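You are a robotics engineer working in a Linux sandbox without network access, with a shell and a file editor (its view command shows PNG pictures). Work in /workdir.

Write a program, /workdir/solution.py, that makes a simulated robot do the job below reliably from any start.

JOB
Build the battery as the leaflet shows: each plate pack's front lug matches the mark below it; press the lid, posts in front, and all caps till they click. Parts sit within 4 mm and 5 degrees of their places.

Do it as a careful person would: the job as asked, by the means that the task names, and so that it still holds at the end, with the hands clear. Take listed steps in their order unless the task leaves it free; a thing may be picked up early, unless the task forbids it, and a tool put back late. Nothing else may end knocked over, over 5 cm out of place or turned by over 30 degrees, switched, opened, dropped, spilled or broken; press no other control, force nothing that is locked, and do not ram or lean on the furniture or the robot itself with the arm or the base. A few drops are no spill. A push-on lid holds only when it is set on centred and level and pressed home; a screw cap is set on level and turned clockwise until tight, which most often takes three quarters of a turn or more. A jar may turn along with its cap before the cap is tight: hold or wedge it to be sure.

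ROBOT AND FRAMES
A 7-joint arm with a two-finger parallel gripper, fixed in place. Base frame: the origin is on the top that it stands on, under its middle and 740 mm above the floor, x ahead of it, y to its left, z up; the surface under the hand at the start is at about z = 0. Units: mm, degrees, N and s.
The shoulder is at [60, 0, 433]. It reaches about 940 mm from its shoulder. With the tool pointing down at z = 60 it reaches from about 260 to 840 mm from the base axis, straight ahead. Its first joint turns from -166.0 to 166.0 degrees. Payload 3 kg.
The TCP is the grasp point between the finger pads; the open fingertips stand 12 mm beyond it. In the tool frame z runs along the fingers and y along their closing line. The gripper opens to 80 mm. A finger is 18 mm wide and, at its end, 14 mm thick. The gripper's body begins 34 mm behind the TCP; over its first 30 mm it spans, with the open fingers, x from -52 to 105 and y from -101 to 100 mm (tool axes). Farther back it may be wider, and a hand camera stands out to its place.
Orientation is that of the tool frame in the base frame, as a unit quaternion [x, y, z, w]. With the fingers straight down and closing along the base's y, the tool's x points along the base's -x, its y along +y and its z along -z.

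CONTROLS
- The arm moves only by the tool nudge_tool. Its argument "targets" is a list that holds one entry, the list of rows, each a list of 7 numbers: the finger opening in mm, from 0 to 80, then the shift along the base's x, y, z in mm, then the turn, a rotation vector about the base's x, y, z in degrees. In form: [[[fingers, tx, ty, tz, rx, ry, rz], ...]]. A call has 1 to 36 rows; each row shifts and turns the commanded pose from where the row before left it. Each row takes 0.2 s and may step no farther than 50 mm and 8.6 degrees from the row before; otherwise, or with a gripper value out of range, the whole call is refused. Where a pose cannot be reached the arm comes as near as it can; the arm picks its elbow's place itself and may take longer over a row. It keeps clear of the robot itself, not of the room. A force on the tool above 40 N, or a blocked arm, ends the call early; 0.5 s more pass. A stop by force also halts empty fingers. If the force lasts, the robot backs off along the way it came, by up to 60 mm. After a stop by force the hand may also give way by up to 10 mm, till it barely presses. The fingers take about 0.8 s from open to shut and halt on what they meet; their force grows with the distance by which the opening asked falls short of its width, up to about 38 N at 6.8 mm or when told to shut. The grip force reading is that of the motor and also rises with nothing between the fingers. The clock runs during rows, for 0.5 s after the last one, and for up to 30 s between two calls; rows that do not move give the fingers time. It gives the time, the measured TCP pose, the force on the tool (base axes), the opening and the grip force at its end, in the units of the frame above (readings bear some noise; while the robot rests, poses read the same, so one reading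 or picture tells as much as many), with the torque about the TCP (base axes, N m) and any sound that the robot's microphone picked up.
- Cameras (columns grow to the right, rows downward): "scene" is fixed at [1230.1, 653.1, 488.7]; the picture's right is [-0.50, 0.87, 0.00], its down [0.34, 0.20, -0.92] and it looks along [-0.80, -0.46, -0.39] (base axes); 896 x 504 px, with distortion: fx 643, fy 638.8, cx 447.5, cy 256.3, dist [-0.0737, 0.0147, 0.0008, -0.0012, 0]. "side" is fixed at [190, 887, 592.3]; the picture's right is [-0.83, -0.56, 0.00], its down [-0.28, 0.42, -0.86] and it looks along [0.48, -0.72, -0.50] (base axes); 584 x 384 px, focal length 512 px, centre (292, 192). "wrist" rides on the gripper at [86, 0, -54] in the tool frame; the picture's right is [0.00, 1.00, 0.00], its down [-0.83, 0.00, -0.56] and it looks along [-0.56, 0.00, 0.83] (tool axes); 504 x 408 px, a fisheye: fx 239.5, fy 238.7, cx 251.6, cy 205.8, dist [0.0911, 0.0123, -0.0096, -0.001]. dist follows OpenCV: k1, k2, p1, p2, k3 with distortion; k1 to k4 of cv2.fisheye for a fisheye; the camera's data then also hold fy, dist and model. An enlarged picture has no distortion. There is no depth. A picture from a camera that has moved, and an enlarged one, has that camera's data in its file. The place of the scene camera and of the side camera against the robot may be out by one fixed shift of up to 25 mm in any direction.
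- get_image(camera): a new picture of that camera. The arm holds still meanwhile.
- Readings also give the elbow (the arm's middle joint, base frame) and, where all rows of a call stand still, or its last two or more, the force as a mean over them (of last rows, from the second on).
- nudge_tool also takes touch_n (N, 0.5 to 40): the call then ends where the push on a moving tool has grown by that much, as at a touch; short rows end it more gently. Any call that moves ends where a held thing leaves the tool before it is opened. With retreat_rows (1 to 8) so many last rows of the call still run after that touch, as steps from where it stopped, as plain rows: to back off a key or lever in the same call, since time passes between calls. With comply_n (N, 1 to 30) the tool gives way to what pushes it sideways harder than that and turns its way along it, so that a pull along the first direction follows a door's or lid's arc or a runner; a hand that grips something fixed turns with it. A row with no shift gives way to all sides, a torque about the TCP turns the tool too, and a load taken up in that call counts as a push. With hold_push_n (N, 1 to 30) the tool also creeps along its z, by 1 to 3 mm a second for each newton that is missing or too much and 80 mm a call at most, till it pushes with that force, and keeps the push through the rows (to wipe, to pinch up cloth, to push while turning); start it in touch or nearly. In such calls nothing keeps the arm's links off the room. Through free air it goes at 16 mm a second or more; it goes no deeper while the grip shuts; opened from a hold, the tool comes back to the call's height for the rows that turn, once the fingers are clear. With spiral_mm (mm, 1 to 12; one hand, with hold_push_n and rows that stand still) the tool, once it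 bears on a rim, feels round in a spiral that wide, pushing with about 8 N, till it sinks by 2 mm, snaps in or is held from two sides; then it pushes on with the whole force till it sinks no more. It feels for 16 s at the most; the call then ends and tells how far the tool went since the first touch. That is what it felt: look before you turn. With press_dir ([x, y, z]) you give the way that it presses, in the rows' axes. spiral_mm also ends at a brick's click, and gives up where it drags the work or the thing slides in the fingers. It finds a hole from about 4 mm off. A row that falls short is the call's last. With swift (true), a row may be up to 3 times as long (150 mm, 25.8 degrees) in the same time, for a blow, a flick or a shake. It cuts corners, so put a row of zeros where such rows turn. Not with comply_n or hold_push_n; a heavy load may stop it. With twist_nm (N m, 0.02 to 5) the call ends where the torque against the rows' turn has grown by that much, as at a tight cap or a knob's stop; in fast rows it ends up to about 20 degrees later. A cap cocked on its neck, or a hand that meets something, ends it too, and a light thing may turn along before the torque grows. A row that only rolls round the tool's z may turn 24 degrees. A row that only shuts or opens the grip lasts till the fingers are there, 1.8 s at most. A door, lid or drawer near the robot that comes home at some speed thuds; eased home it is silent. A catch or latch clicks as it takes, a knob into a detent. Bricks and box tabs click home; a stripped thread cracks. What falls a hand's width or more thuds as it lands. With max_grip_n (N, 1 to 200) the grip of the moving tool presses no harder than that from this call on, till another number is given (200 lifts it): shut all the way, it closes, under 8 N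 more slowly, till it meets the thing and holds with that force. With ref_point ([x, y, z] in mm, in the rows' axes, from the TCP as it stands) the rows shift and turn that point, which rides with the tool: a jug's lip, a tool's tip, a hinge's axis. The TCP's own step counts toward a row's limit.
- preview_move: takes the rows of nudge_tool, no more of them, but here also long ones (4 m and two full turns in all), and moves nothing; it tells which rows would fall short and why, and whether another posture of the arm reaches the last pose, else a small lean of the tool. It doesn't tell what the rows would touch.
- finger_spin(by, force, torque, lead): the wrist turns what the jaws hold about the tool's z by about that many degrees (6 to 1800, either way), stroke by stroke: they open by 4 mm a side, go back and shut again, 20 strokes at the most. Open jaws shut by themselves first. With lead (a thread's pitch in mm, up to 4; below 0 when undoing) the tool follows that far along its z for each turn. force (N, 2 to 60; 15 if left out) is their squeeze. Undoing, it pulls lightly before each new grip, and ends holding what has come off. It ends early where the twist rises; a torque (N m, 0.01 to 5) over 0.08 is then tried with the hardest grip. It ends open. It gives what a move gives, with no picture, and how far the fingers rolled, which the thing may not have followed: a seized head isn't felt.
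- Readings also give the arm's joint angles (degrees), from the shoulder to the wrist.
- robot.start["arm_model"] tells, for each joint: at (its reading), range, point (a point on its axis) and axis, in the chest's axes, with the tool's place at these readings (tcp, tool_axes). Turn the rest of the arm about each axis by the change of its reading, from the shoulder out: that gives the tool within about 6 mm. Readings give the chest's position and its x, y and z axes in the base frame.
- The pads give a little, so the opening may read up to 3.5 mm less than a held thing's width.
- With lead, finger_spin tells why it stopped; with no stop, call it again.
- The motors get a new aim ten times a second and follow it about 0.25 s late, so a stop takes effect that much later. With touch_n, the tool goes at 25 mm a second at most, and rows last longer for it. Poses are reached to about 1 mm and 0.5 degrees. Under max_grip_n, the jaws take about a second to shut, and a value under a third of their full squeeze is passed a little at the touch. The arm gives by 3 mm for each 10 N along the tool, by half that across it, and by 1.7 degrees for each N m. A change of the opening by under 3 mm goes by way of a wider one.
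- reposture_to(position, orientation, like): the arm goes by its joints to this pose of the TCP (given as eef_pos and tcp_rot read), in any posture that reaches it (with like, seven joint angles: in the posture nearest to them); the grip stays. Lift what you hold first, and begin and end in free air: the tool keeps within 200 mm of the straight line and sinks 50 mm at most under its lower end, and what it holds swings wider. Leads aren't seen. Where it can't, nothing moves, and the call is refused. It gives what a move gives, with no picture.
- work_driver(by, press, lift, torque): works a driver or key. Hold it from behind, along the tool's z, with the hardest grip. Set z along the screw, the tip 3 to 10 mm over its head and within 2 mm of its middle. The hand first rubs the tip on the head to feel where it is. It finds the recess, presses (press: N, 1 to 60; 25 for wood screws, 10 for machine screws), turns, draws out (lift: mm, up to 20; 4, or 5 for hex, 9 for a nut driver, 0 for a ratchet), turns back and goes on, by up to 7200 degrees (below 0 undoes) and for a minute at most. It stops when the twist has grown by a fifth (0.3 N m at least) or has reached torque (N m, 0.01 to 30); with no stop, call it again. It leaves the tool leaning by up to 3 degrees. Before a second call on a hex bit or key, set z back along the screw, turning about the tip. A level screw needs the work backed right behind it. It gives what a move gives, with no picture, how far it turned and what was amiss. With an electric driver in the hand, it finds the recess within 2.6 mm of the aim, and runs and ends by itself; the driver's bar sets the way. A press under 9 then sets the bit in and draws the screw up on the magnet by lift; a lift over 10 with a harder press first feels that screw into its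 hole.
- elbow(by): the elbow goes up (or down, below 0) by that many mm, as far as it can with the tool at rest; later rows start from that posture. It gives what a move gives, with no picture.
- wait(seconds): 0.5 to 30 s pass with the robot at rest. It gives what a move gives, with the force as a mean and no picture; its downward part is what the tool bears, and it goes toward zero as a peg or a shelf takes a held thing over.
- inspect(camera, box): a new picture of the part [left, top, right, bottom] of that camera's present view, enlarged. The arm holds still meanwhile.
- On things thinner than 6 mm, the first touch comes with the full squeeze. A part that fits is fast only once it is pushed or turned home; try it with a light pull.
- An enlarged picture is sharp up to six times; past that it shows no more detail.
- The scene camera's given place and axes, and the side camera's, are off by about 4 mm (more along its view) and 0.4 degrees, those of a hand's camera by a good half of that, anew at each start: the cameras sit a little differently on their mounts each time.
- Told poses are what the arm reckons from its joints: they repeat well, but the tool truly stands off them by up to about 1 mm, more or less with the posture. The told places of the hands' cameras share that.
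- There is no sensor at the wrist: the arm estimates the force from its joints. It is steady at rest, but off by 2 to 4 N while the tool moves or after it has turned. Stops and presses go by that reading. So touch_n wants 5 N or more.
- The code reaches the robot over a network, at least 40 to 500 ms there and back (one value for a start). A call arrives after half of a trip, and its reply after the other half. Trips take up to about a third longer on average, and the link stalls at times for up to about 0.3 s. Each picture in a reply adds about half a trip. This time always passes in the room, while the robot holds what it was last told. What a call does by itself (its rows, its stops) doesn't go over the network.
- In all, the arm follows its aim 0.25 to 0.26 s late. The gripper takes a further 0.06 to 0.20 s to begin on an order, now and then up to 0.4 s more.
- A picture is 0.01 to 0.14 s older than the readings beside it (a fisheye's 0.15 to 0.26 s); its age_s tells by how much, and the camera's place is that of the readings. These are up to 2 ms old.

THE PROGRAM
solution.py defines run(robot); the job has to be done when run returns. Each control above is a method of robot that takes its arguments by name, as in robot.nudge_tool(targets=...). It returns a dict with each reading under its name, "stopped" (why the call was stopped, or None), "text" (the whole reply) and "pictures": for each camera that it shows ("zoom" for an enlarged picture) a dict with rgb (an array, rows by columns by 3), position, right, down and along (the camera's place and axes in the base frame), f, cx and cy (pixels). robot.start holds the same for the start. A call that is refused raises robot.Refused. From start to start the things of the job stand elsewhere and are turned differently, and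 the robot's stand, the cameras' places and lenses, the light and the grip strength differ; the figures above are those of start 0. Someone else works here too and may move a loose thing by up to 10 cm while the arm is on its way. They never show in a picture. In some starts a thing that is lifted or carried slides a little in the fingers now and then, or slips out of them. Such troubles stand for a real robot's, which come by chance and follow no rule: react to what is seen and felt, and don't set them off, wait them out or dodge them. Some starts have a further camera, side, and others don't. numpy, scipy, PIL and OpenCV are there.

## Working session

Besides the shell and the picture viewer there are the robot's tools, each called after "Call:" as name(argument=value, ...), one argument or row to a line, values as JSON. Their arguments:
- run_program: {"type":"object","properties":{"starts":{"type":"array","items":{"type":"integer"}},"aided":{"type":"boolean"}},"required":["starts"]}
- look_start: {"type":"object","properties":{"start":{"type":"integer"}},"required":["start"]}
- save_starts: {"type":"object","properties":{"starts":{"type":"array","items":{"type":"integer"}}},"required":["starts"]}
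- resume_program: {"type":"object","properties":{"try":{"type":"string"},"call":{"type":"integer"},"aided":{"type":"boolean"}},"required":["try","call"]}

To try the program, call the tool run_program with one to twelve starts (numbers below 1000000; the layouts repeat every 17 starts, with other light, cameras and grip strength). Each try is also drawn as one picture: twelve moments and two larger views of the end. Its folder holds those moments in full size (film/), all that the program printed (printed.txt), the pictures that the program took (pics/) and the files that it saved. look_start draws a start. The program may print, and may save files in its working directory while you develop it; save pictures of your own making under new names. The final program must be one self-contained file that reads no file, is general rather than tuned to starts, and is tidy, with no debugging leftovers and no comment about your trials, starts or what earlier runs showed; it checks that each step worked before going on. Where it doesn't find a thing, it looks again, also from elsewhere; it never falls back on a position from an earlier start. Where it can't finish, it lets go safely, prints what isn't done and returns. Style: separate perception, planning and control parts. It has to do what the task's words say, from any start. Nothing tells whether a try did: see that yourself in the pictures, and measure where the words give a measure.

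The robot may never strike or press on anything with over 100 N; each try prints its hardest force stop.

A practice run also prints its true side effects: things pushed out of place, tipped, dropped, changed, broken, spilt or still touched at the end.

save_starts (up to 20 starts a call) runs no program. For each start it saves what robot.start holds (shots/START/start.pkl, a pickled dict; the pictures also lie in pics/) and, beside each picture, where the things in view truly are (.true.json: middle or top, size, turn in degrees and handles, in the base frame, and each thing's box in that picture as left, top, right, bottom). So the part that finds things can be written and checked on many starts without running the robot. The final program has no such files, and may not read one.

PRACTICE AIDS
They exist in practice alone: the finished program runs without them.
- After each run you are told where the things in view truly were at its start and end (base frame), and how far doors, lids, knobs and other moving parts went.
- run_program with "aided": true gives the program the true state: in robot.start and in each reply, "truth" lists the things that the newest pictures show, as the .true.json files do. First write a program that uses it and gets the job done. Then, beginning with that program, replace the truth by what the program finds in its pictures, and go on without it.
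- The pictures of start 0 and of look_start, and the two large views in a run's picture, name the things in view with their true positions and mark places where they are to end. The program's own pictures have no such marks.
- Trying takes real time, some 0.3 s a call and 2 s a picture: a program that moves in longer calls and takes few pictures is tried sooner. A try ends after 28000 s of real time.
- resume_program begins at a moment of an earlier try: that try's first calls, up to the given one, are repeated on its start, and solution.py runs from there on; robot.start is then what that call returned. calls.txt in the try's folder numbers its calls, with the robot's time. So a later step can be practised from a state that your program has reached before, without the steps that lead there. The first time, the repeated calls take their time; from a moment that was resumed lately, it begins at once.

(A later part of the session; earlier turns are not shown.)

View /workdir/pics/v1.png

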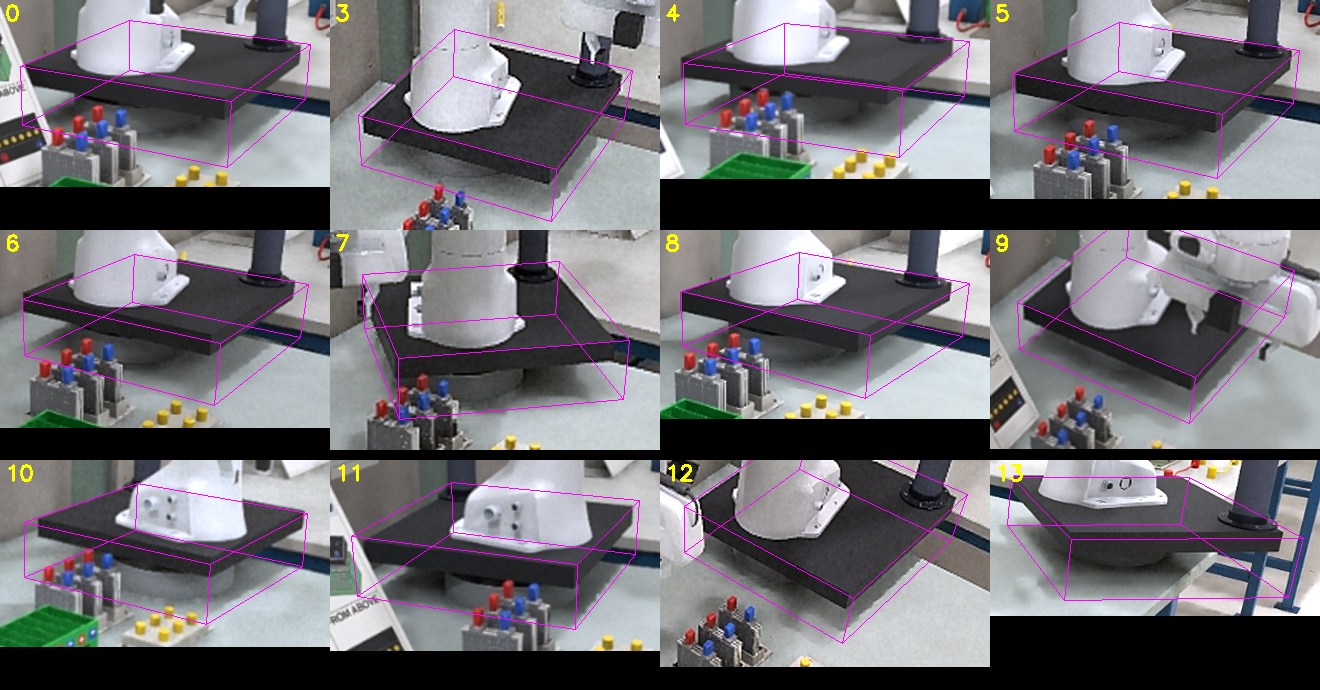

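```bash
cd /workdir && wc -l src/*.py && cat mk.sh && cat src/a_base.py
```

```text
   360 src/a_base.py
   460 src/b_see.py
   497 src/c_plan.py
   130 src/d_ctl.py
   431 src/e_job.py
    16 src/x1.py
    18 src/x2.py
   100 src/z_dbg.py
  2012 total
#!/bin/bash
cd /workdir/src; cat a_base.py b_see.py c_plan.py d_ctl.py e_job.py > ../dev/sol.py
if [ "$1" = final ]; then cp ../dev/sol.py ../solution.py; else cat ../dev/sol.py z_dbg.py $1 > ../solution.py; fi
python3 -m py_compile ../solution.py
"""Builds the battery: six plate packs, the lid, six vent caps and the plus post cap.

Units are mm, degrees and N.  A pose is a 4 x 4 matrix in the base frame unless said otherwise.
The file runs from geometry and part models through perception, planning and control to the job.
"""
from contextlib import suppress
from copy import copy
from dataclasses import dataclass, field
from functools import lru_cache
from itertools import combinations, islice, product

import cv2
import numpy as np
from scipy.ndimage import gaussian_filter1d
from scipy.optimize import minimize
from scipy.spatial.transform import Rotation


class Setback(Exception):
    """A step did not work; it may work after another look."""


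class Deadlock(Setback):
    """There is nothing to try as things are seen to stand."""


# =============================================================================================
# Geometry
# =============================================================================================

UP = np.array([0.0, 0.0, 1.0])


def make_pose(rotation, position):
    pose = np.eye(4)
    pose[:3, :3], pose[:3, 3] = rotation, position
    return pose


def shift(x=0.0, y=0.0, z=0.0):
    return make_pose(np.eye(3), (x, y, z))


def turn(x=0.0, y=0.0, z=0.0):
    return make_pose(cv2.Rodrigues(np.radians([x, y, z], dtype=float))[0], 0.0)


def inverse(pose):
    return make_pose(pose[:3, :3].T, -pose[:3, :3].T @ pose[:3, 3])


def transform(pose, points):
    return np.asarray(points, float) @ pose[:3, :3].T + pose[:3, 3]


def displaced(pose, frame, step):
    """The pose shifted by step[:3] and turned by step[3:6], along and about the axes of frame."""
    return frame @ shift(*step[:3]) @ turn(*step[3:6]) @ inverse(frame) @ pose


def difference(start, goal):
    """Shift and rotation vector, in base axes, that lead from one pose to the other."""
    rotation = Rotation.from_matrix(goal[:3, :3] @ start[:3, :3].T)
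    return np.r_[goal[:3, 3] - start[:3, 3], rotation.as_rotvec(degrees=True)]


def advanced(pose, step):
    """The pose after a shift and a turn about its own origin, both in base axes."""
    return displaced(pose, shift(*pose[:3, 3]), step)


def length(vectors):
    return np.linalg.norm(vectors, axis=-1)


def unit(vectors):
    return vectors / np.maximum(length(vectors), 1e-9)[..., None]


def dot(first, second):
    return (first * second).sum(-1)


def bearing(vector):
    return np.degrees(np.arctan2(vector[1], vector[0]))


def tilt(pose):
    return np.degrees(np.arccos(np.clip(pose[2, 2], -1, 1)))


def tool_turn(yaw, lean=0.0):
    """Fingers down with the hand camera looking toward yaw; lean tips the fingers that way."""
    return turn(z=yaw) @ turn(y=180.0 - lean)


def rectangle(half_x, half_y, z):
    return np.array([(half_x, half_y, z), (-half_x, half_y, z), (-half_x, -half_y, z), (half_x, -half_y, z)])


def rings(*radii_and_heights):
    angles = np.linspace(0, 2 * np.pi, 32, endpoint=False)
    return np.vstack([np.c_[r * np.cos(angles), r * np.sin(angles), np.full(32, z)] for r, z in radii_and_heights])


@dataclass(eq=False)
class Box:
    low: tuple
    high: tuple
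    pose: np.ndarray = field(default_factory=lambda: np.eye(4))

    def at(self, pose):
        return Box(self.low, self.high, pose @ self.pose)

    def grown(self, margin):
        return Box(np.subtract(self.low, margin), np.add(self.high, margin), self.pose)

    @property
    def half(self):
        return np.subtract(self.high, self.low) / 2

    @property
    def centred(self):
        return self.pose @ shift(*self.low + self.half)

    def points(self, spacing=np.inf):
        """A lattice through the box; its corners if no spacing is given."""
        axes = [np.linspace(a, b, 2 + int((b - a) / spacing)) for a, b in zip(self.low, self.high)]
        return transform(self.pose, np.stack(np.meshgrid(*axes), -1).reshape(-1, 3))

    def distance(self, points):
        local = transform(inverse(self.pose), points)
        beyond = np.maximum(self.low - local, local - self.high)
        return length(np.maximum(beyond, 0)) + np.minimum(beyond.max(-1), 0)

    def hides(self, eye, points):
        eye, points = transform(inverse(self.pose), eye), transform(inverse(self.pose), points)
        crossings = (np.array([self.low, self.high])[:, None] - eye) / (points - eye + 1e-9)
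        enters, leaves = crossings.min(0).max(1), crossings.max(0).min(1)
        return (enters < leaves) & (enters < 1) & (leaves > 0)


def slab(half_x, half_y, bottom, top):
    return Box((-half_x, -half_y, bottom), (half_x, half_y, top))


def corners_of(boxes):
    return np.vstack([box.points() for box in boxes])


def clearances(poses, boxes, obstacles, enough=15.0):
    """For each pose, the gap between the boxes that ride on it and the obstacles (separating axes)."""
    gaps = np.full(len(poses), enough)
    frames = np.array([inverse(obstacle.centred) for obstacle in obstacles])
    halves = np.array([obstacle.half for obstacle in obstacles])
    for box in boxes:
        placed = poses @ box.centred
        centres = (frames[:, :3] @ placed[:, :, 3].T).transpose(0, 2, 1)
        near = length(np.maximum(abs(centres) - halves[:, None], 0)) < length(box.half) + enough
        for index in np.flatnonzero(near.any(1)):
            live = near[index] & (gaps > 0)
            local = frames[index] @ placed[live]
            own = local[:, :3, :3].transpose(0, 2, 1)
            axes = unit(np.hstack([own, np.zeros_like(own) + np.eye(3)] + [np.cross(own, edge) for edge in np.eye(3)]))
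            spans = abs(axes @ local[:, :3]) @ np.r_[-box.half, 1] - abs(axes) @ halves[index]
            gaps[live] = np.minimum(gaps[live], spans.max(1))
    return gaps


# =============================================================================================
# Models of the parts and the robot
# =============================================================================================

@dataclass(eq=False)
class Shape:
    """What can be seen of a thing, in its own frame."""
    outlines: list                              # (corners of a convex body, its colour)
    lines: list = field(default_factory=list)   # (start, end, "ridge" or "step")
    solids: list = field(default_factory=list)  # boxes that hide the features behind them

    @property
    def corners(self):
        return np.vstack([corners for corners, _ in self.outlines])


@dataclass(eq=False)
class Pinch:
    """A place on a part for the pads: they close along the frame's y and come best from its z."""
    frame: np.ndarray
    width: float
    cost: float = 0.0
    skews: tuple = (0,)   # angles by which the pads may meet the faces askew


@dataclass(eq=False)
class Kind:
    """A sort of loose part.  Its origin is the middle of its foot, z is up and -y the front."""
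    name: str
    shape: Shape
    landmarks: list       # (colour, middle) of its coloured patches
    solids: list
    pinches: list
    rests: list           # (turn in which it may be let go on the bench, turn into which it settles)
    entry: float          # how far it goes into its seat
    peek: tuple           # where it is held to be seen with its seat: back, aside and over the mouth
    holder: list = field(default_factory=list)   # the piece of rack or tray in which it is supplied
    supply_height: float = 0.0
    is_round: bool = False
    clicks: bool = True

    @property
    def bounds(self):
        corners = corners_of(self.solids)
        return Box(corners.min(0), corners.max(0))

    @property
    def spins(self):
        """The turns that make no difference to it."""
        return np.array([turn(z=angle) for angle in range(0, 360, 15 if self.is_round else 360)])


# The case's origin is the middle of its rim; the marks are on its -y wall.
RIM_HEIGHT = 96.0
CELL_PITCH = 24.5
CELLS = (np.arange(6) - 2.5) * CELL_PITCH
CASE_BODY = slab(75.2, 43.5, -76, 0)
CASE_WALLS = ([slab(0.8, 43, -76, 0).at(shift(x=x)) for x in np.arange(-3, 4) * CELL_PITCH]
              + [slab(75, 1, -76, 0).at(shift(y=y)) for y in (-42, 42)])
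CASE_JIG = [slab(85, 53, -RIM_HEIGHT, -74), slab(104, 56, -RIM_HEIGHT, -90)]
CASE_SHAPE = Shape(
    outlines=[(np.vstack([rectangle(74.7, 43.0, 0), rectangle(75.2, 43.5, -0.5), rectangle(75.2, 43.5, -80)]), "green"),
              (rectangle(72.75, 41.0, -0.4), "dark")],
    lines=[((x, -38, -0.4), (x, 38, -0.4), "green ridge") for x in CELLS[1:] - CELL_PITCH / 2],
    solids=[slab(105, 58, -RIM_HEIGHT, -74)])
MARK_DEPTH = 13.0
PACK_DEPTH = 84.0
LID_DEPTH = 5.5

LUG_OFFSET = 18.2
LUG_HEIGHT = 91.0
LUG = np.vstack([rectangle(x, y, z) for z in (81.0, 99.7) for x, y in ((7.5, 3.2), (6.0, 4.7))]
                + [rectangle(6.0, 3.2, 101.2)])
PACK = Kind(
    "plate pack",
    Shape(outlines=[(LUG - (0, LUG_OFFSET, 0), "red"), (LUG + (0, LUG_OFFSET, 0), "blue")],
          lines=[((x, y, 6), (x, y, 70), "ridge") for x in (-10, 10) for y in (-24, -12, 0, 12, 24)]
          + [((x, -34, 2), (x, 34, 2), "step") for x in (-10, 10)],
          solids=[slab(9, 37, 3, 76)]),
    landmarks=[("red", (0, -LUG_OFFSET, LUG_HEIGHT)), ("blue", (0, LUG_OFFSET, LUG_HEIGHT))],
    solids=[slab(10, 39, 0, 75.5), slab(10, 28, 75, 81)]
    + [slab(7.5, 4.7, 81, 101.2).at(shift(y=y)) for y in (-LUG_OFFSET, LUG_OFFSET)],
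    pinches=[Pinch(shift(z=92), 45.8), Pinch(shift(z=95), 45.8, 6)]
    + [Pinch(shift(0, y, 93), 9.4, 60) for y in (-LUG_OFFSET, LUG_OFFSET)]
    + [Pinch(shift(0, y, z) @ turn(z=90), 20, 40) for y in (-28, 28) for z in (70, 42, 14)],
    rests=[(way, way) for way in (turn(), turn(y=90), turn(y=-90), turn(x=90), turn(x=-90))],
    entry=PACK_DEPTH, peek=(0, 0, 32), clicks=False, supply_height=6,
    holder=[slab(37, 48, -6, 0)] + [slab(1.3, 43.5, 0, 25).at(shift(x=x)) for x in (-13.2, 13.2)]
    + [slab(14.5, 1.3, 0, 25).at(shift(y=y)) for y in (-42.2, 42.2)])

PLUS_POST = np.array([-58.3, -33.2, 28.6])
MINUS_POST = PLUS_POST * (-1, 1, 1)
POST_RING = rings((12.0, -0.8), (12.0, 0))
VENT_FOOT = 33.0
LID = Kind(
    "lid",
    Shape(outlines=[(slab(79.2, 47.6, 0, 28.2).points(), "dark"),
                    (POST_RING + PLUS_POST, "red"), (POST_RING + MINUS_POST, "blue")]
          + [(rings((4.8, 42.2))[::2] + (x, 0, 0), "dark") for x in CELLS],
          solids=[slab(73, 14, 28, 41)] + [slab(5, 5, 0, 13).at(shift(*post)) for post in (PLUS_POST, MINUS_POST)]),
    landmarks=[("red", PLUS_POST), ("blue", MINUS_POST)],
    solids=[slab(79.2, 47.6, 0, 28.2), slab(73.5, 14, 28, 43)]
    + [slab(5, 5, 0, 12).at(shift(*post)) for post in (PLUS_POST, MINUS_POST)],
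    pinches=[Pinch(shift(x, 0, 37), 28, abs(x) / 3, skews=(0, -6, 6, -12, 12)) for x in (0, -20, 20, -40, 40)],
    rests=[(turn(), turn())],
    entry=LID_DEPTH, peek=(45, 0, 32))

CAP_RESTS = [(turn(y=side * let_go), turn(y=side * settled))
             for side in (1, -1) for let_go, settled in ((90, 90), (112.5, 90))] + [(turn(), turn())]
VENT_CAP = Kind(
    "vent cap",
    Shape(outlines=[(rings((7.6, 10), (7.6, 24.6), (6.4, 26)), "yellow"),
                    (rings((3.4, 0), (4.5, 2), (4.5, 10)), "yellow")]),
    landmarks=[("yellow", (0, 0, 18))],
    solids=[slab(7.4, 7.4, 10, 26), slab(4.4, 4.4, 0, 10)],
    pinches=[Pinch(shift(z=19.5), 14.9), Pinch(shift(z=23), 14.9, 8), Pinch(shift(z=15), 14.9, 8)],
    rests=CAP_RESTS,
    entry=10, peek=(0, 28, 26), is_round=True, supply_height=8, holder=[slab(20, 20, -8, 10), slab(36, 20, -8, -3)])

POST_CAP = Kind(
    "plus post cap",
    Shape(outlines=[(rings((9.45, 0), (9.45, 18.3), (7.7, 20)), "red")]),
    landmarks=[("red", (0, 0, 10))],
    solids=[slab(9.4, 9.4, 0, 20)],
    pinches=[Pinch(shift(z=13), 18.9), Pinch(shift(z=16), 18.9, 8), Pinch(shift(z=8), 18.9, 8)],
    rests=CAP_RESTS + [(turn(y=angle), turn()) for angle in (-22.5, 22.5)],
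    entry=12, peek=(0, 28, 28), is_round=True)

PARTS_LIST = {PACK: 6, LID: 1, VENT_CAP: 6, POST_CAP: 1}

HAND_BOXES = [slab(20, 101, -68, -34), slab(32, 102, -110, -68), slab(52, 90, -160, -105), slab(55, 55, -260, -160),
              Box((-53, -17, -105), (0, 17, -39)), Box((0, -12, -100), (107, 12, -45))]
FINGERTIP = 12.0
FOREARM = slab(60, 130, -260, 60)     # about the wrist; z runs along the forearm and y along the hinge
BENCH = slab(2000, 2000, -500, 0)
LEAFLET_ROOM = Box((-380, -5, 0), (380, 400, 340))
STAND = [Box((-230, -135, 0), (140, 230, 102)), slab(80, 80, 0, 500).at(shift(x=50))]


def leaflet_pose(case, distance=160, yaw=0):
    """The lower edge of the leaflet's board, which leans back at some distance behind the case."""
    return case @ shift(0, distance, -RIM_HEIGHT) @ turn(z=yaw) @ turn(x=-35)


def finger_boxes(gap, stroke=0.0):
    """The room that the fingers take while they open from that gap by a stroke."""
    inner, outer = gap / 2, (gap + stroke) / 2
    pad = Box((-9, inner, -9), (9, outer + 14, FINGERTIP))
    root = Box((-10.5, inner + 7, -34), (10.5, outer + 25, -9))
    return [box.at(turn(z=side)) for box in (pad, root) for side in (0, 180)]


@dataclass(eq=False)
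class Part:
    kind: Kind
    pose: np.ndarray
    known: bool = True    # False until a close look has shown how it lies
    failures: int = 0     # how often picking it up has gone wrong

    @property
    def boxes(self):
        return [solid.at(self.pose) for solid in self.kind.solids]

    @property
    def middle(self):
        return self.kind.bounds.at(self.pose).centred[:3, 3]

    @property
    def region(self):
        """Points that a picture has to take in to show its outlines."""
        corners = self.kind.shape.corners
        return Box(corners.min(0), corners.max(0), self.pose).grown(8).points(40)

    @property
    def landmarks(self):
        return transform(self.pose, [point for _, point in self.kind.landmarks])

    @property
    def landmark(self):
        return self.landmarks.mean(0)

    def turned(self, rotation):
        """Its pose with another orientation and the landmarks' middle in the same place."""
        return make_pose(rotation[:3, :3], self.landmark) @ shift(*-transform(inverse(self.pose), self.landmark))

    def is_at(self, pose, distance, angle):
        axes = [2] if self.kind.is_round else [0, 2]
        return (length(self.landmark - Part(self.kind, pose).landmark) < distance
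                and dot(self.pose.T[axes], pose.T[axes]).min() > np.cos(np.radians(angle)))
```

```bash
cd /workdir && cat src/e_job.py
```

```text
# =============================================================================================
# The job
# =============================================================================================

SPARE_MOVES = 14        # for each step of the leaflet, over one for each part
FULL_GRIP, LIGHT_GRIP = 200, 8


class Job:
    def __init__(self, robot):
        self.arm = Arm(robot)
        self.eyes = Eyes(robot, self.arm)
        self.reach = Reach(robot.start)
        self.scene = self.planner = self.marks = None
        self.load = self.grasp = None       # the part in the hand, in the tool frame, and how it was taken

    # ---- Moving ----

    def route(self, goal, gap):
        route = self.planner.route(self.arm.aim, goal, gap, self.load.boxes if self.load else ())
        if route is None:
            raise Setback("there is no free way for the hand")
        return route

    def raise_elbow(self):
        """Brings the elbow back over the arm when it has wandered to one side."""
        arm = self.arm
        if abs(arm.joints[2]) > 14 and np.isfinite(self.reach.postures(arm.aim[None])[0][0]):
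            arm.reposture(self.reach.easy_joints(arm.aim, arm.joints))

    def go(self, goal):
        over, down = self.route(goal, self.arm.gap)
        if len(down) > 1:
            self.arm.follow(over)
            self.raise_elbow()
            self.arm.follow(down, stride=32)
        else:
            self.arm.follow(over + down)
            self.raise_elbow()

    def stand_to_look(self, tool):
        self.go(tool)
        if self.arm.opening != 80:
            self.arm.open(80)

    # ---- Looking ----

    def fly(self, goal, floor=0.0):
        """Moves high over the bench, before it is known what stands there."""
        self.arm.follow(sum(self.reach.route(self.arm.aim, goal, floor, finger_boxes(80)), []))

    def guess_case(self):
        """Rough poses of the case: from the first pictures, then from a look round with the hand camera."""
        def likeliest(views):
            guesses = sorted((guess for view in views for guess in spot_case(view)), key=lambda guess: -guess[0])
            return [pose for _, pose in guesses[:2]]

        yield from likeliest(self.eyes.fixed() + [self.eyes.wide()])
        for heading, roll in ((0, 0), (20, 60), (-20, -60), (-60, -60)):
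            self.fly(self.reach.from_polar((heading, 380, 420, roll, 0, 0)))
            yield from likeliest([self.eyes.wide()])

    def find_case(self):
        """Measures the case, and the hand camera against it, and reads its marks."""
        eyes, reach = self.eyes, self.reach

        def station(target, yaw, height, distance):
            point = transform(shift(*target) @ turn(z=yaw), (eyes.camera_in_tool[0, 3] - distance, 0, 0))
            return shift(*reach.ring(point, height, 740)) @ tool_turn(yaw)

        for guess in self.guess_case():
            above = station(guess[:3, 3], bearing(reach.outward(guess[:3, 3])), SURVEY_HEIGHT, 110)
            self.fly(make_pose(self.arm.aim[:3, :3], above[:3, 3] + 30 * UP), SURVEY_HEIGHT + 18)
            self.fly(above)
            likeness, case = max(spot_case(eyes.wide()), key=lambda entry: entry[0], default=(0, None))
            if likeness < 0.75:
                continue
            stations = [station(case[:3, 3], bearing(case[:, 0]) + yaw, height, distance)
                        for yaw, height, distance in ((90, 195, 135), (-90, 195, 135), (0, 225, 86), (180, 225, 86))]
            stations = stations[:2] + [min(stations[2:], key=lambda tool: abs(reach.polar(tool)[3]))]
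            views = [eyes.close(CASE_BODY.at(case).grown(10).points(40))]
            for tool in sorted(stations, key=lambda tool: reach.polar(tool)[3]):
                self.fly(tool)
                views.append(eyes.close(slab(88, 56, -25, 0).at(case).points(40)))
            case, mount, support = calibrate(views, case)
            if support < 0.6:
                continue
            eyes.mount = eyes.mount @ mount
            for view in views:
                view.pose = view.pose @ mount
            for case in (case, case @ turn(z=180)):
                self.marks = read_marks(views, case)
                if self.marks:
                    self.scene = Scene(case)
                    self.planner = Planner(reach, self.scene, eyes.camera_in_tool)
                    return
        raise Setback("the case was not found")

    def survey(self):
        """Looks over the bench, from more and more places, until all loose parts are accounted for."""
        scene, views, is_first = self.scene, [], not self.scene.supplied
        for stations in self.planner.search_rounds(self.arm.pose[:3, 3]):
            for tool in stations:
                self.stand_to_look(tool)
                views.append(self.eyes.wide())
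            if not scene.supplied:
                scene.leaflet = locate_leaflet(views, scene.case)
            in_place, others = spot_parts(views, scene.case, scene.leaflet, scene.built + scene.loose)
            for part in scene.loose:
                part.known &= part in in_place
            scene.loose = others + scene.loose
            if is_first:
                scene.note_supply()
            self.study()
            if is_first:
                scene.note_supply()
            if all(map(scene.has_all, PARTS_LIST)):
                return

    def close_views(self, targets, region, count, but=None):
        views = []
        for tool in self.planner.viewpoints(targets, region, count, but):
            self.stand_to_look(tool)
            views.append(self.eyes.close(region))
        return views

    def study(self):
        """Finds out from close by how the doubtful parts lie, and forgets those that are not there."""
        scene = self.scene
        for part in [part for part in scene.loose if not part.known]:
            if not scene.is_double(part) and not scene.has_all(part.kind):
                radius = length(corners_of(part.boxes) - part.landmark).max()
                region = part.landmark + (radius + 10) * unit(slab(1, 1, -1, 1).points(0.9))
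                region[:, 2] = np.maximum(region[:, 2], 0)
                views = [view.screened(scene.screens(part)) for view in self.close_views(part.landmarks, region, 3, part)]
                part.pose, support = fit_fallen(views, part, [BENCH] + scene.solids(part))
                part.known = support > 0.62 and not scene.is_double(part)
            if not part.known:
                scene.loose.remove(part)

    def inspect(self, seats):
        """Looks at the parts in these seats; any that is not there counts as loose again."""
        scene = self.scene
        parts = [part for part in scene.built if any(part.is_at(seat, 5, 10) for seat in seats)]
        views = self.close_views(np.array([part.landmark + 16 * UP for part in parts]),
                                 np.vstack([part.region for part in parts]), 2)
        for part in parts:
            pose, support = fit_resting([view.screened(scene.screens(part)) for view in views], part, rise=3)
            if support < 0.3 or not part.is_at(pose, 3.5, 5):
                scene.built.remove(part)
                scene.loose.append(Part(part.kind, part.pose, known=False))
            elif part.kind is LID:
                part.pose = pose

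    # ---- Handling ----

    def peek_pose(self, kind, held, target, is_seat):
        """The tool pose in which a held part is looked at before it goes down."""
        back, aside, over = kind.peek if is_seat else (0, 0, 25)
        tool = target @ inverse(held)
        return shift(*(over + kind.entry * is_seat) * UP - back * unit(tool[:3, 0] * (1, 1, 0))
                     + aside * self.scene.case[:3, 1]) @ tool

    def choose(self, part, transfers):
        """The first of the transfers that the scene and the robot's own preview allow, or None."""
        for transfer in transfers:
            grasp = transfer.grasp
            take, load = transfer.source @ grasp.take, Part(part.kind, inverse(grasp.hold))
            lifted = shift(z=HOVER) @ take
            peek = self.peek_pose(part.kind, load.pose, transfer.target, transfer.rest is None)
            there = self.planner.route(self.arm.aim, shift(*HOVER * way_out(take)) @ take, grasp.width + STROKE)
            onward = there and self.planner.route(lifted, peek, grasp.width, load.boxes, part)
            if onward and self.arm.can_follow([*there, [take], [lifted], *onward, [transfer.target @ grasp.hold]]):
                return transfer
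        return None

    def shove(self, part):
        """Moves a part that cannot be grasped toward a roomier place; tells whether there was a way to."""
        arm = self.arm
        for shove in self.planner.shoves(part):
            route = self.planner.route(arm.aim, shift(z=HOVER) @ shove.tool, 0)
            if route and arm.can_follow([*route, [shove.tool], [shift(*shove.shifts[-1]) @ shove.tool]]):
                self.planner.tried.append(shove.tool)
                arm.follow(route[0])
                self.raise_elbow()
                arm.open(1)
                arm.follow(route[1], stride=32)
                part.pose, part.known = shove.outcome, False
                if arm.feel(-(HOVER + 10 * shove.presses) * UP):
                    arm.push(8 if shove.presses else -2)
                arm.feel(shove.shifts, 16, stride=4)
                self.release()
                return True
        return False

    def carry(self, part, transfers):
        """Makes the first of the transfers that can be made; tells whether there was one."""
        transfer = self.choose(part, transfers)
        if transfer:
            self.pick(part, transfer)
            if transfer.rest is None:
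                self.insert(transfer.target)
            else:
                self.set_down(transfer.target, transfer.rest)
        return transfer is not None

    def move_one(self, kind, seats):
        """Brings one part to a seat, or a step nearer to it."""
        parts = self.scene.choices(kind, seats[0])
        strays = [part for part in parts if not self.scene.is_in_holder(part)]
        if any(self.carry(part, self.planner.transfers(part, seats)) for part in parts):
            return
        if kind.is_round and any(self.carry(part, self.planner.rescues(part)) for part in strays):
            return
        if not any(map(self.shove, strays)):
            raise Deadlock(f"no {kind.name} is in sight and within reach")
        self.survey()

    def pick(self, part, transfer):
        arm, kind, grasp = self.arm, part.kind, transfer.grasp
        part.pose = transfer.source
        take, views = part.pose @ grasp.take, []
        way = way_out(take)
        self.planner.tried.append(take)
        part.failures += 1
        for is_near in (False, True):
            over, down = self.route(shift(*HOVER * way) @ take, grasp.width + STROKE)
            if is_near:
                arm.opening = grasp.width + STROKE
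                arm.follow(down, stride=32)
            else:
                arm.follow(over)
                self.raise_elbow()
            views.append(self.eyes.close(part.region).screened(self.scene.screens(part)))
            pose, support = fit_resting(views, part)
            if support < (0.5 if is_near else 0.3):
                part.known = False
                raise Setback(f"the {kind.name} is not where it was")
            part.pose, take = pose, pose @ grasp.take
        arm.approach(shift(*16 * way) @ take, way, tolerance=0.8)
        part.known = False
        if arm.feel(way * (way @ (take - arm.pose)[:3, 3]), 10):
            if way @ (arm.pose - take)[:3, 3] > 2.5:
                raise Setback("the fingers met something")
            arm.follow([shift(*way) @ arm.aim])
        arm.shut(LIGHT_GRIP if grasp.is_rough else FULL_GRIP)
        if not grasp.fits(arm.gap):
            raise Setback(f"the fingers missed the {kind.name}")
        held = inverse(arm.pose) @ take @ inverse(grasp.hold)
        self.load, self.grasp = Part(kind, shift(y=-transform(held, grasp.point)[1]) @ held), grasp
        if arm.feel(HOVER * UP, 18, stride=5) and self.holds():
            self.release()
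            raise Setback(f"the {kind.name} is caught")
        self.planner.tried.pop()
        self.scene.loose.remove(part)

    def holds(self):
        return self.load is not None and self.arm.opening == 0 and self.grasp.fits(self.arm.gap)

    def check_hold(self):
        if not self.holds():
            raise Setback(f"the {self.load.kind.name} slipped out")

    def look_at_load(self, also):
        """Measures how the part sits in the fingers, in a picture that also takes in some points."""
        arm, load = self.arm, self.load
        self.check_hold()
        view = self.eyes.close(np.vstack([load.kind.bounds.grown(8).at(arm.pose @ load.pose).points(40), also]))
        load.pose, _ = fit_held(view, arm.pose, load, transform(inverse(self.grasp.hold), self.grasp.point))
        return view

    def height_over(self, target):
        self.check_hold()
        return (self.arm.pose @ self.load.pose - target)[2, 3]

    def lower(self, target, entry):
        """Lowers the held part toward a target until it touches."""
        arm, held = self.arm, self.load.pose
        tool = target @ inverse(held)
        if clearances(tool[None], HAND_BOXES, self.scene.obstacles())[0] <= 0:
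            raise Setback(f"the {self.load.kind.name} has turned too far in the fingers")
        arm.follow([shift(z=arm.aim[2, 3] - tool[2, 3]) @ tool], stride=15)
        arm.approach(shift(z=entry + 4) @ tool, point=held[:3, 3])
        arm.feel(-(entry + 7) * UP)

    def release(self):
        arm = self.arm
        self.load = None
        if arm.opening == 0:
            arm.push(arm.aim[2, 3] - arm.pose[2, 3])
            arm.open(min(arm.gap + STROKE, 80))
        arm.feel(25 * way_out(arm.pose), 20, stride=5)

    def insert(self, target):
        """Brings the held part into its seat, looking again after each miss."""
        arm, kind, scene = self.arm, self.load.kind, self.scene
        shape, pose = (LID.shape, scene.lid) if kind.is_round else (CASE_SHAPE, scene.case)
        self.go(self.peek_pose(kind, self.load.pose, target, True))
        clicks = arm.clicks
        for attempt in range(3):
            view = self.look_at_load(slab(42, 48, kind.entry, kind.entry).at(target).points())
            in_front = [part for part in scene.built if part.kind.is_round] + [Part(kind, arm.pose @ self.load.pose)]
            view = view.screened([part.kind.bounds.grown(1).at(part.pose) for part in in_front])
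            seat = fit_fixture(view, shape, pose)[0] @ target
            self.lower(seat, kind.entry)
            if self.height_over(seat) > 4 and (kind.is_round or attempt > 0) and arm.clicks == clicks:
                arm.search()
                if arm.clicks == clicks:
                    arm.feel(-(self.height_over(seat) + 2) * UP)
            if self.height_over(seat) < 4 or arm.clicks > clicks:
                return self.fasten(Part(kind, target, known=False), clicks + kind.clicks)
            peek = self.peek_pose(kind, self.load.pose, target, True)
            arm.follow([shift(z=peek[2, 3] - arm.pose[2, 3]) @ arm.pose, peek], stride=10)
        raise Setback(f"the {kind.name} does not go in")

    def fasten(self, part, clicks_due):
        """Presses the held part home and lets go; if it has not clicked by then, presses on its top."""
        arm, scene = self.arm, self.scene
        scene.loose.append(part)
        if arm.clicks < clicks_due and part.kind is LID:
            arm.wiggle()
        if arm.clicks < clicks_due:
            arm.press_home()
        self.release()
        if arm.clicks < clicks_due:
            self.press(part)
        if arm.clicks < clicks_due:
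            raise Setback(f"the {part.kind.name} does not click")
        scene.loose.remove(part)
        scene.built.append(Part(part.kind, part.pose))

    def press(self, part):
        """Presses on the top of a part with shut fingers, if they can get at it."""
        arm, tool = self.arm, self.planner.pressing_pose(part)
        if tool is not None:
            self.go(shift(z=HOVER) @ tool)
            arm.open(1)
            arm.approach(shift(z=10) @ tool, tolerance=1)
            arm.feel(-12 * UP)
            arm.press_home()
            self.release()

    def secure(self):
        """Presses the lid and the caps anew while one of them has been heard to pop; tells whether all hold."""
        parts = [part for part in self.scene.built if part.kind.clicks]

        def all_hold():
            return self.arm.clicks - self.arm.pops >= len(parts)

        for part in sorted(parts, key=lambda part: length(part.middle - self.scene.case[:3, 3])):
            if not all_hold():
                self.press(part)
        return all_hold()

    def set_down(self, target, rest):
        kind = self.load.kind
        self.go(self.peek_pose(kind, self.load.pose, target, False))
        if not self.grasp.is_rough:
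            self.look_at_load(target[:3, 3])
        self.lower(target, 4)
        if self.height_over(target) > 6:
            raise Setback(f"something is under the {kind.name}")
        self.scene.loose.append(Part(kind, rest, known=False))
        self.release()

    def let_go(self):
        """Puts what is in the hand down on the bench, or failing that where it is, and frees the fingers."""
        arm = self.arm
        if self.holds():
            for target in self.planner.set_downs(self.load.kind, self.load.pose, self.grasp.width):
                try:
                    self.check_hold()
                    return self.set_down(target, target)
                except Setback:
                    continue
            if self.holds():
                arm.feel(-arm.pose[2, 3] * UP)
        return self.release()

    # ---- The leaflet's steps ----

    def fill(self, kind, seats):
        """Brings a part into each of the seats, whatever is dropped or moved meanwhile."""
        scene, is_stale, setbacks = self.scene, not self.scene.supplied, []
        for _ in range(len(seats) + SPARE_MOVES):
            try:
                if is_stale:
                    self.survey()
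                    is_stale = False
                self.study()
                scene.note_seated(kind, seats)
                if scene.empty(seats):
                    self.move_one(kind, scene.empty(seats))
                self.secure()
                if not scene.empty(seats):
                    self.inspect(seats)
                if not scene.empty(seats):
                    return
            except Setback as setback:
                is_stale = True
                setbacks.append(setback)
                self.let_go()
                if sum(isinstance(setback, Deadlock) for setback in setbacks) == 3:
                    raise
        raise Setback(f"the {kind.name} could not be fitted in many tries")

    def steps(self):
        """The leaflet's steps as (kind of part, seats in the order in which they are best filled)."""
        scene, case = self.scene, self.scene.case
        places = sorted(zip(CELLS, self.marks), key=lambda cell: length(self.reach.outward(transform(case, (cell[0], 0, 0)))))
        for colour, way in (("red", 0), ("blue", 180)):
            yield PACK, [case @ shift(x, 0, -PACK_DEPTH) @ turn(z=way) for x, mark in places if mark == colour]
        yield LID, [scene.lid]
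        yield VENT_CAP, [scene.lid @ shift(x, 0, VENT_FOOT) for x, _ in places]
        yield POST_CAP, [scene.lid @ shift(*PLUS_POST)]

    def missing(self):
        built = [part.kind for part in self.scene.built] if self.scene else []
        return [f"{count - built.count(kind)} x {kind.name}" for kind, count in PARTS_LIST.items() if built.count(kind) < count]


def run(robot):
    job = Job(robot)
    try:
        job.find_case()
        for kind, seats in job.steps():
            job.fill(kind, seats)
        if not job.secure():
            print("Not done: the lid or a cap came loose and did not click again.")
    except Setback as setback:
        print(f"Not done, because {setback}.  Still to fit: {', '.join(job.missing())}.")
```

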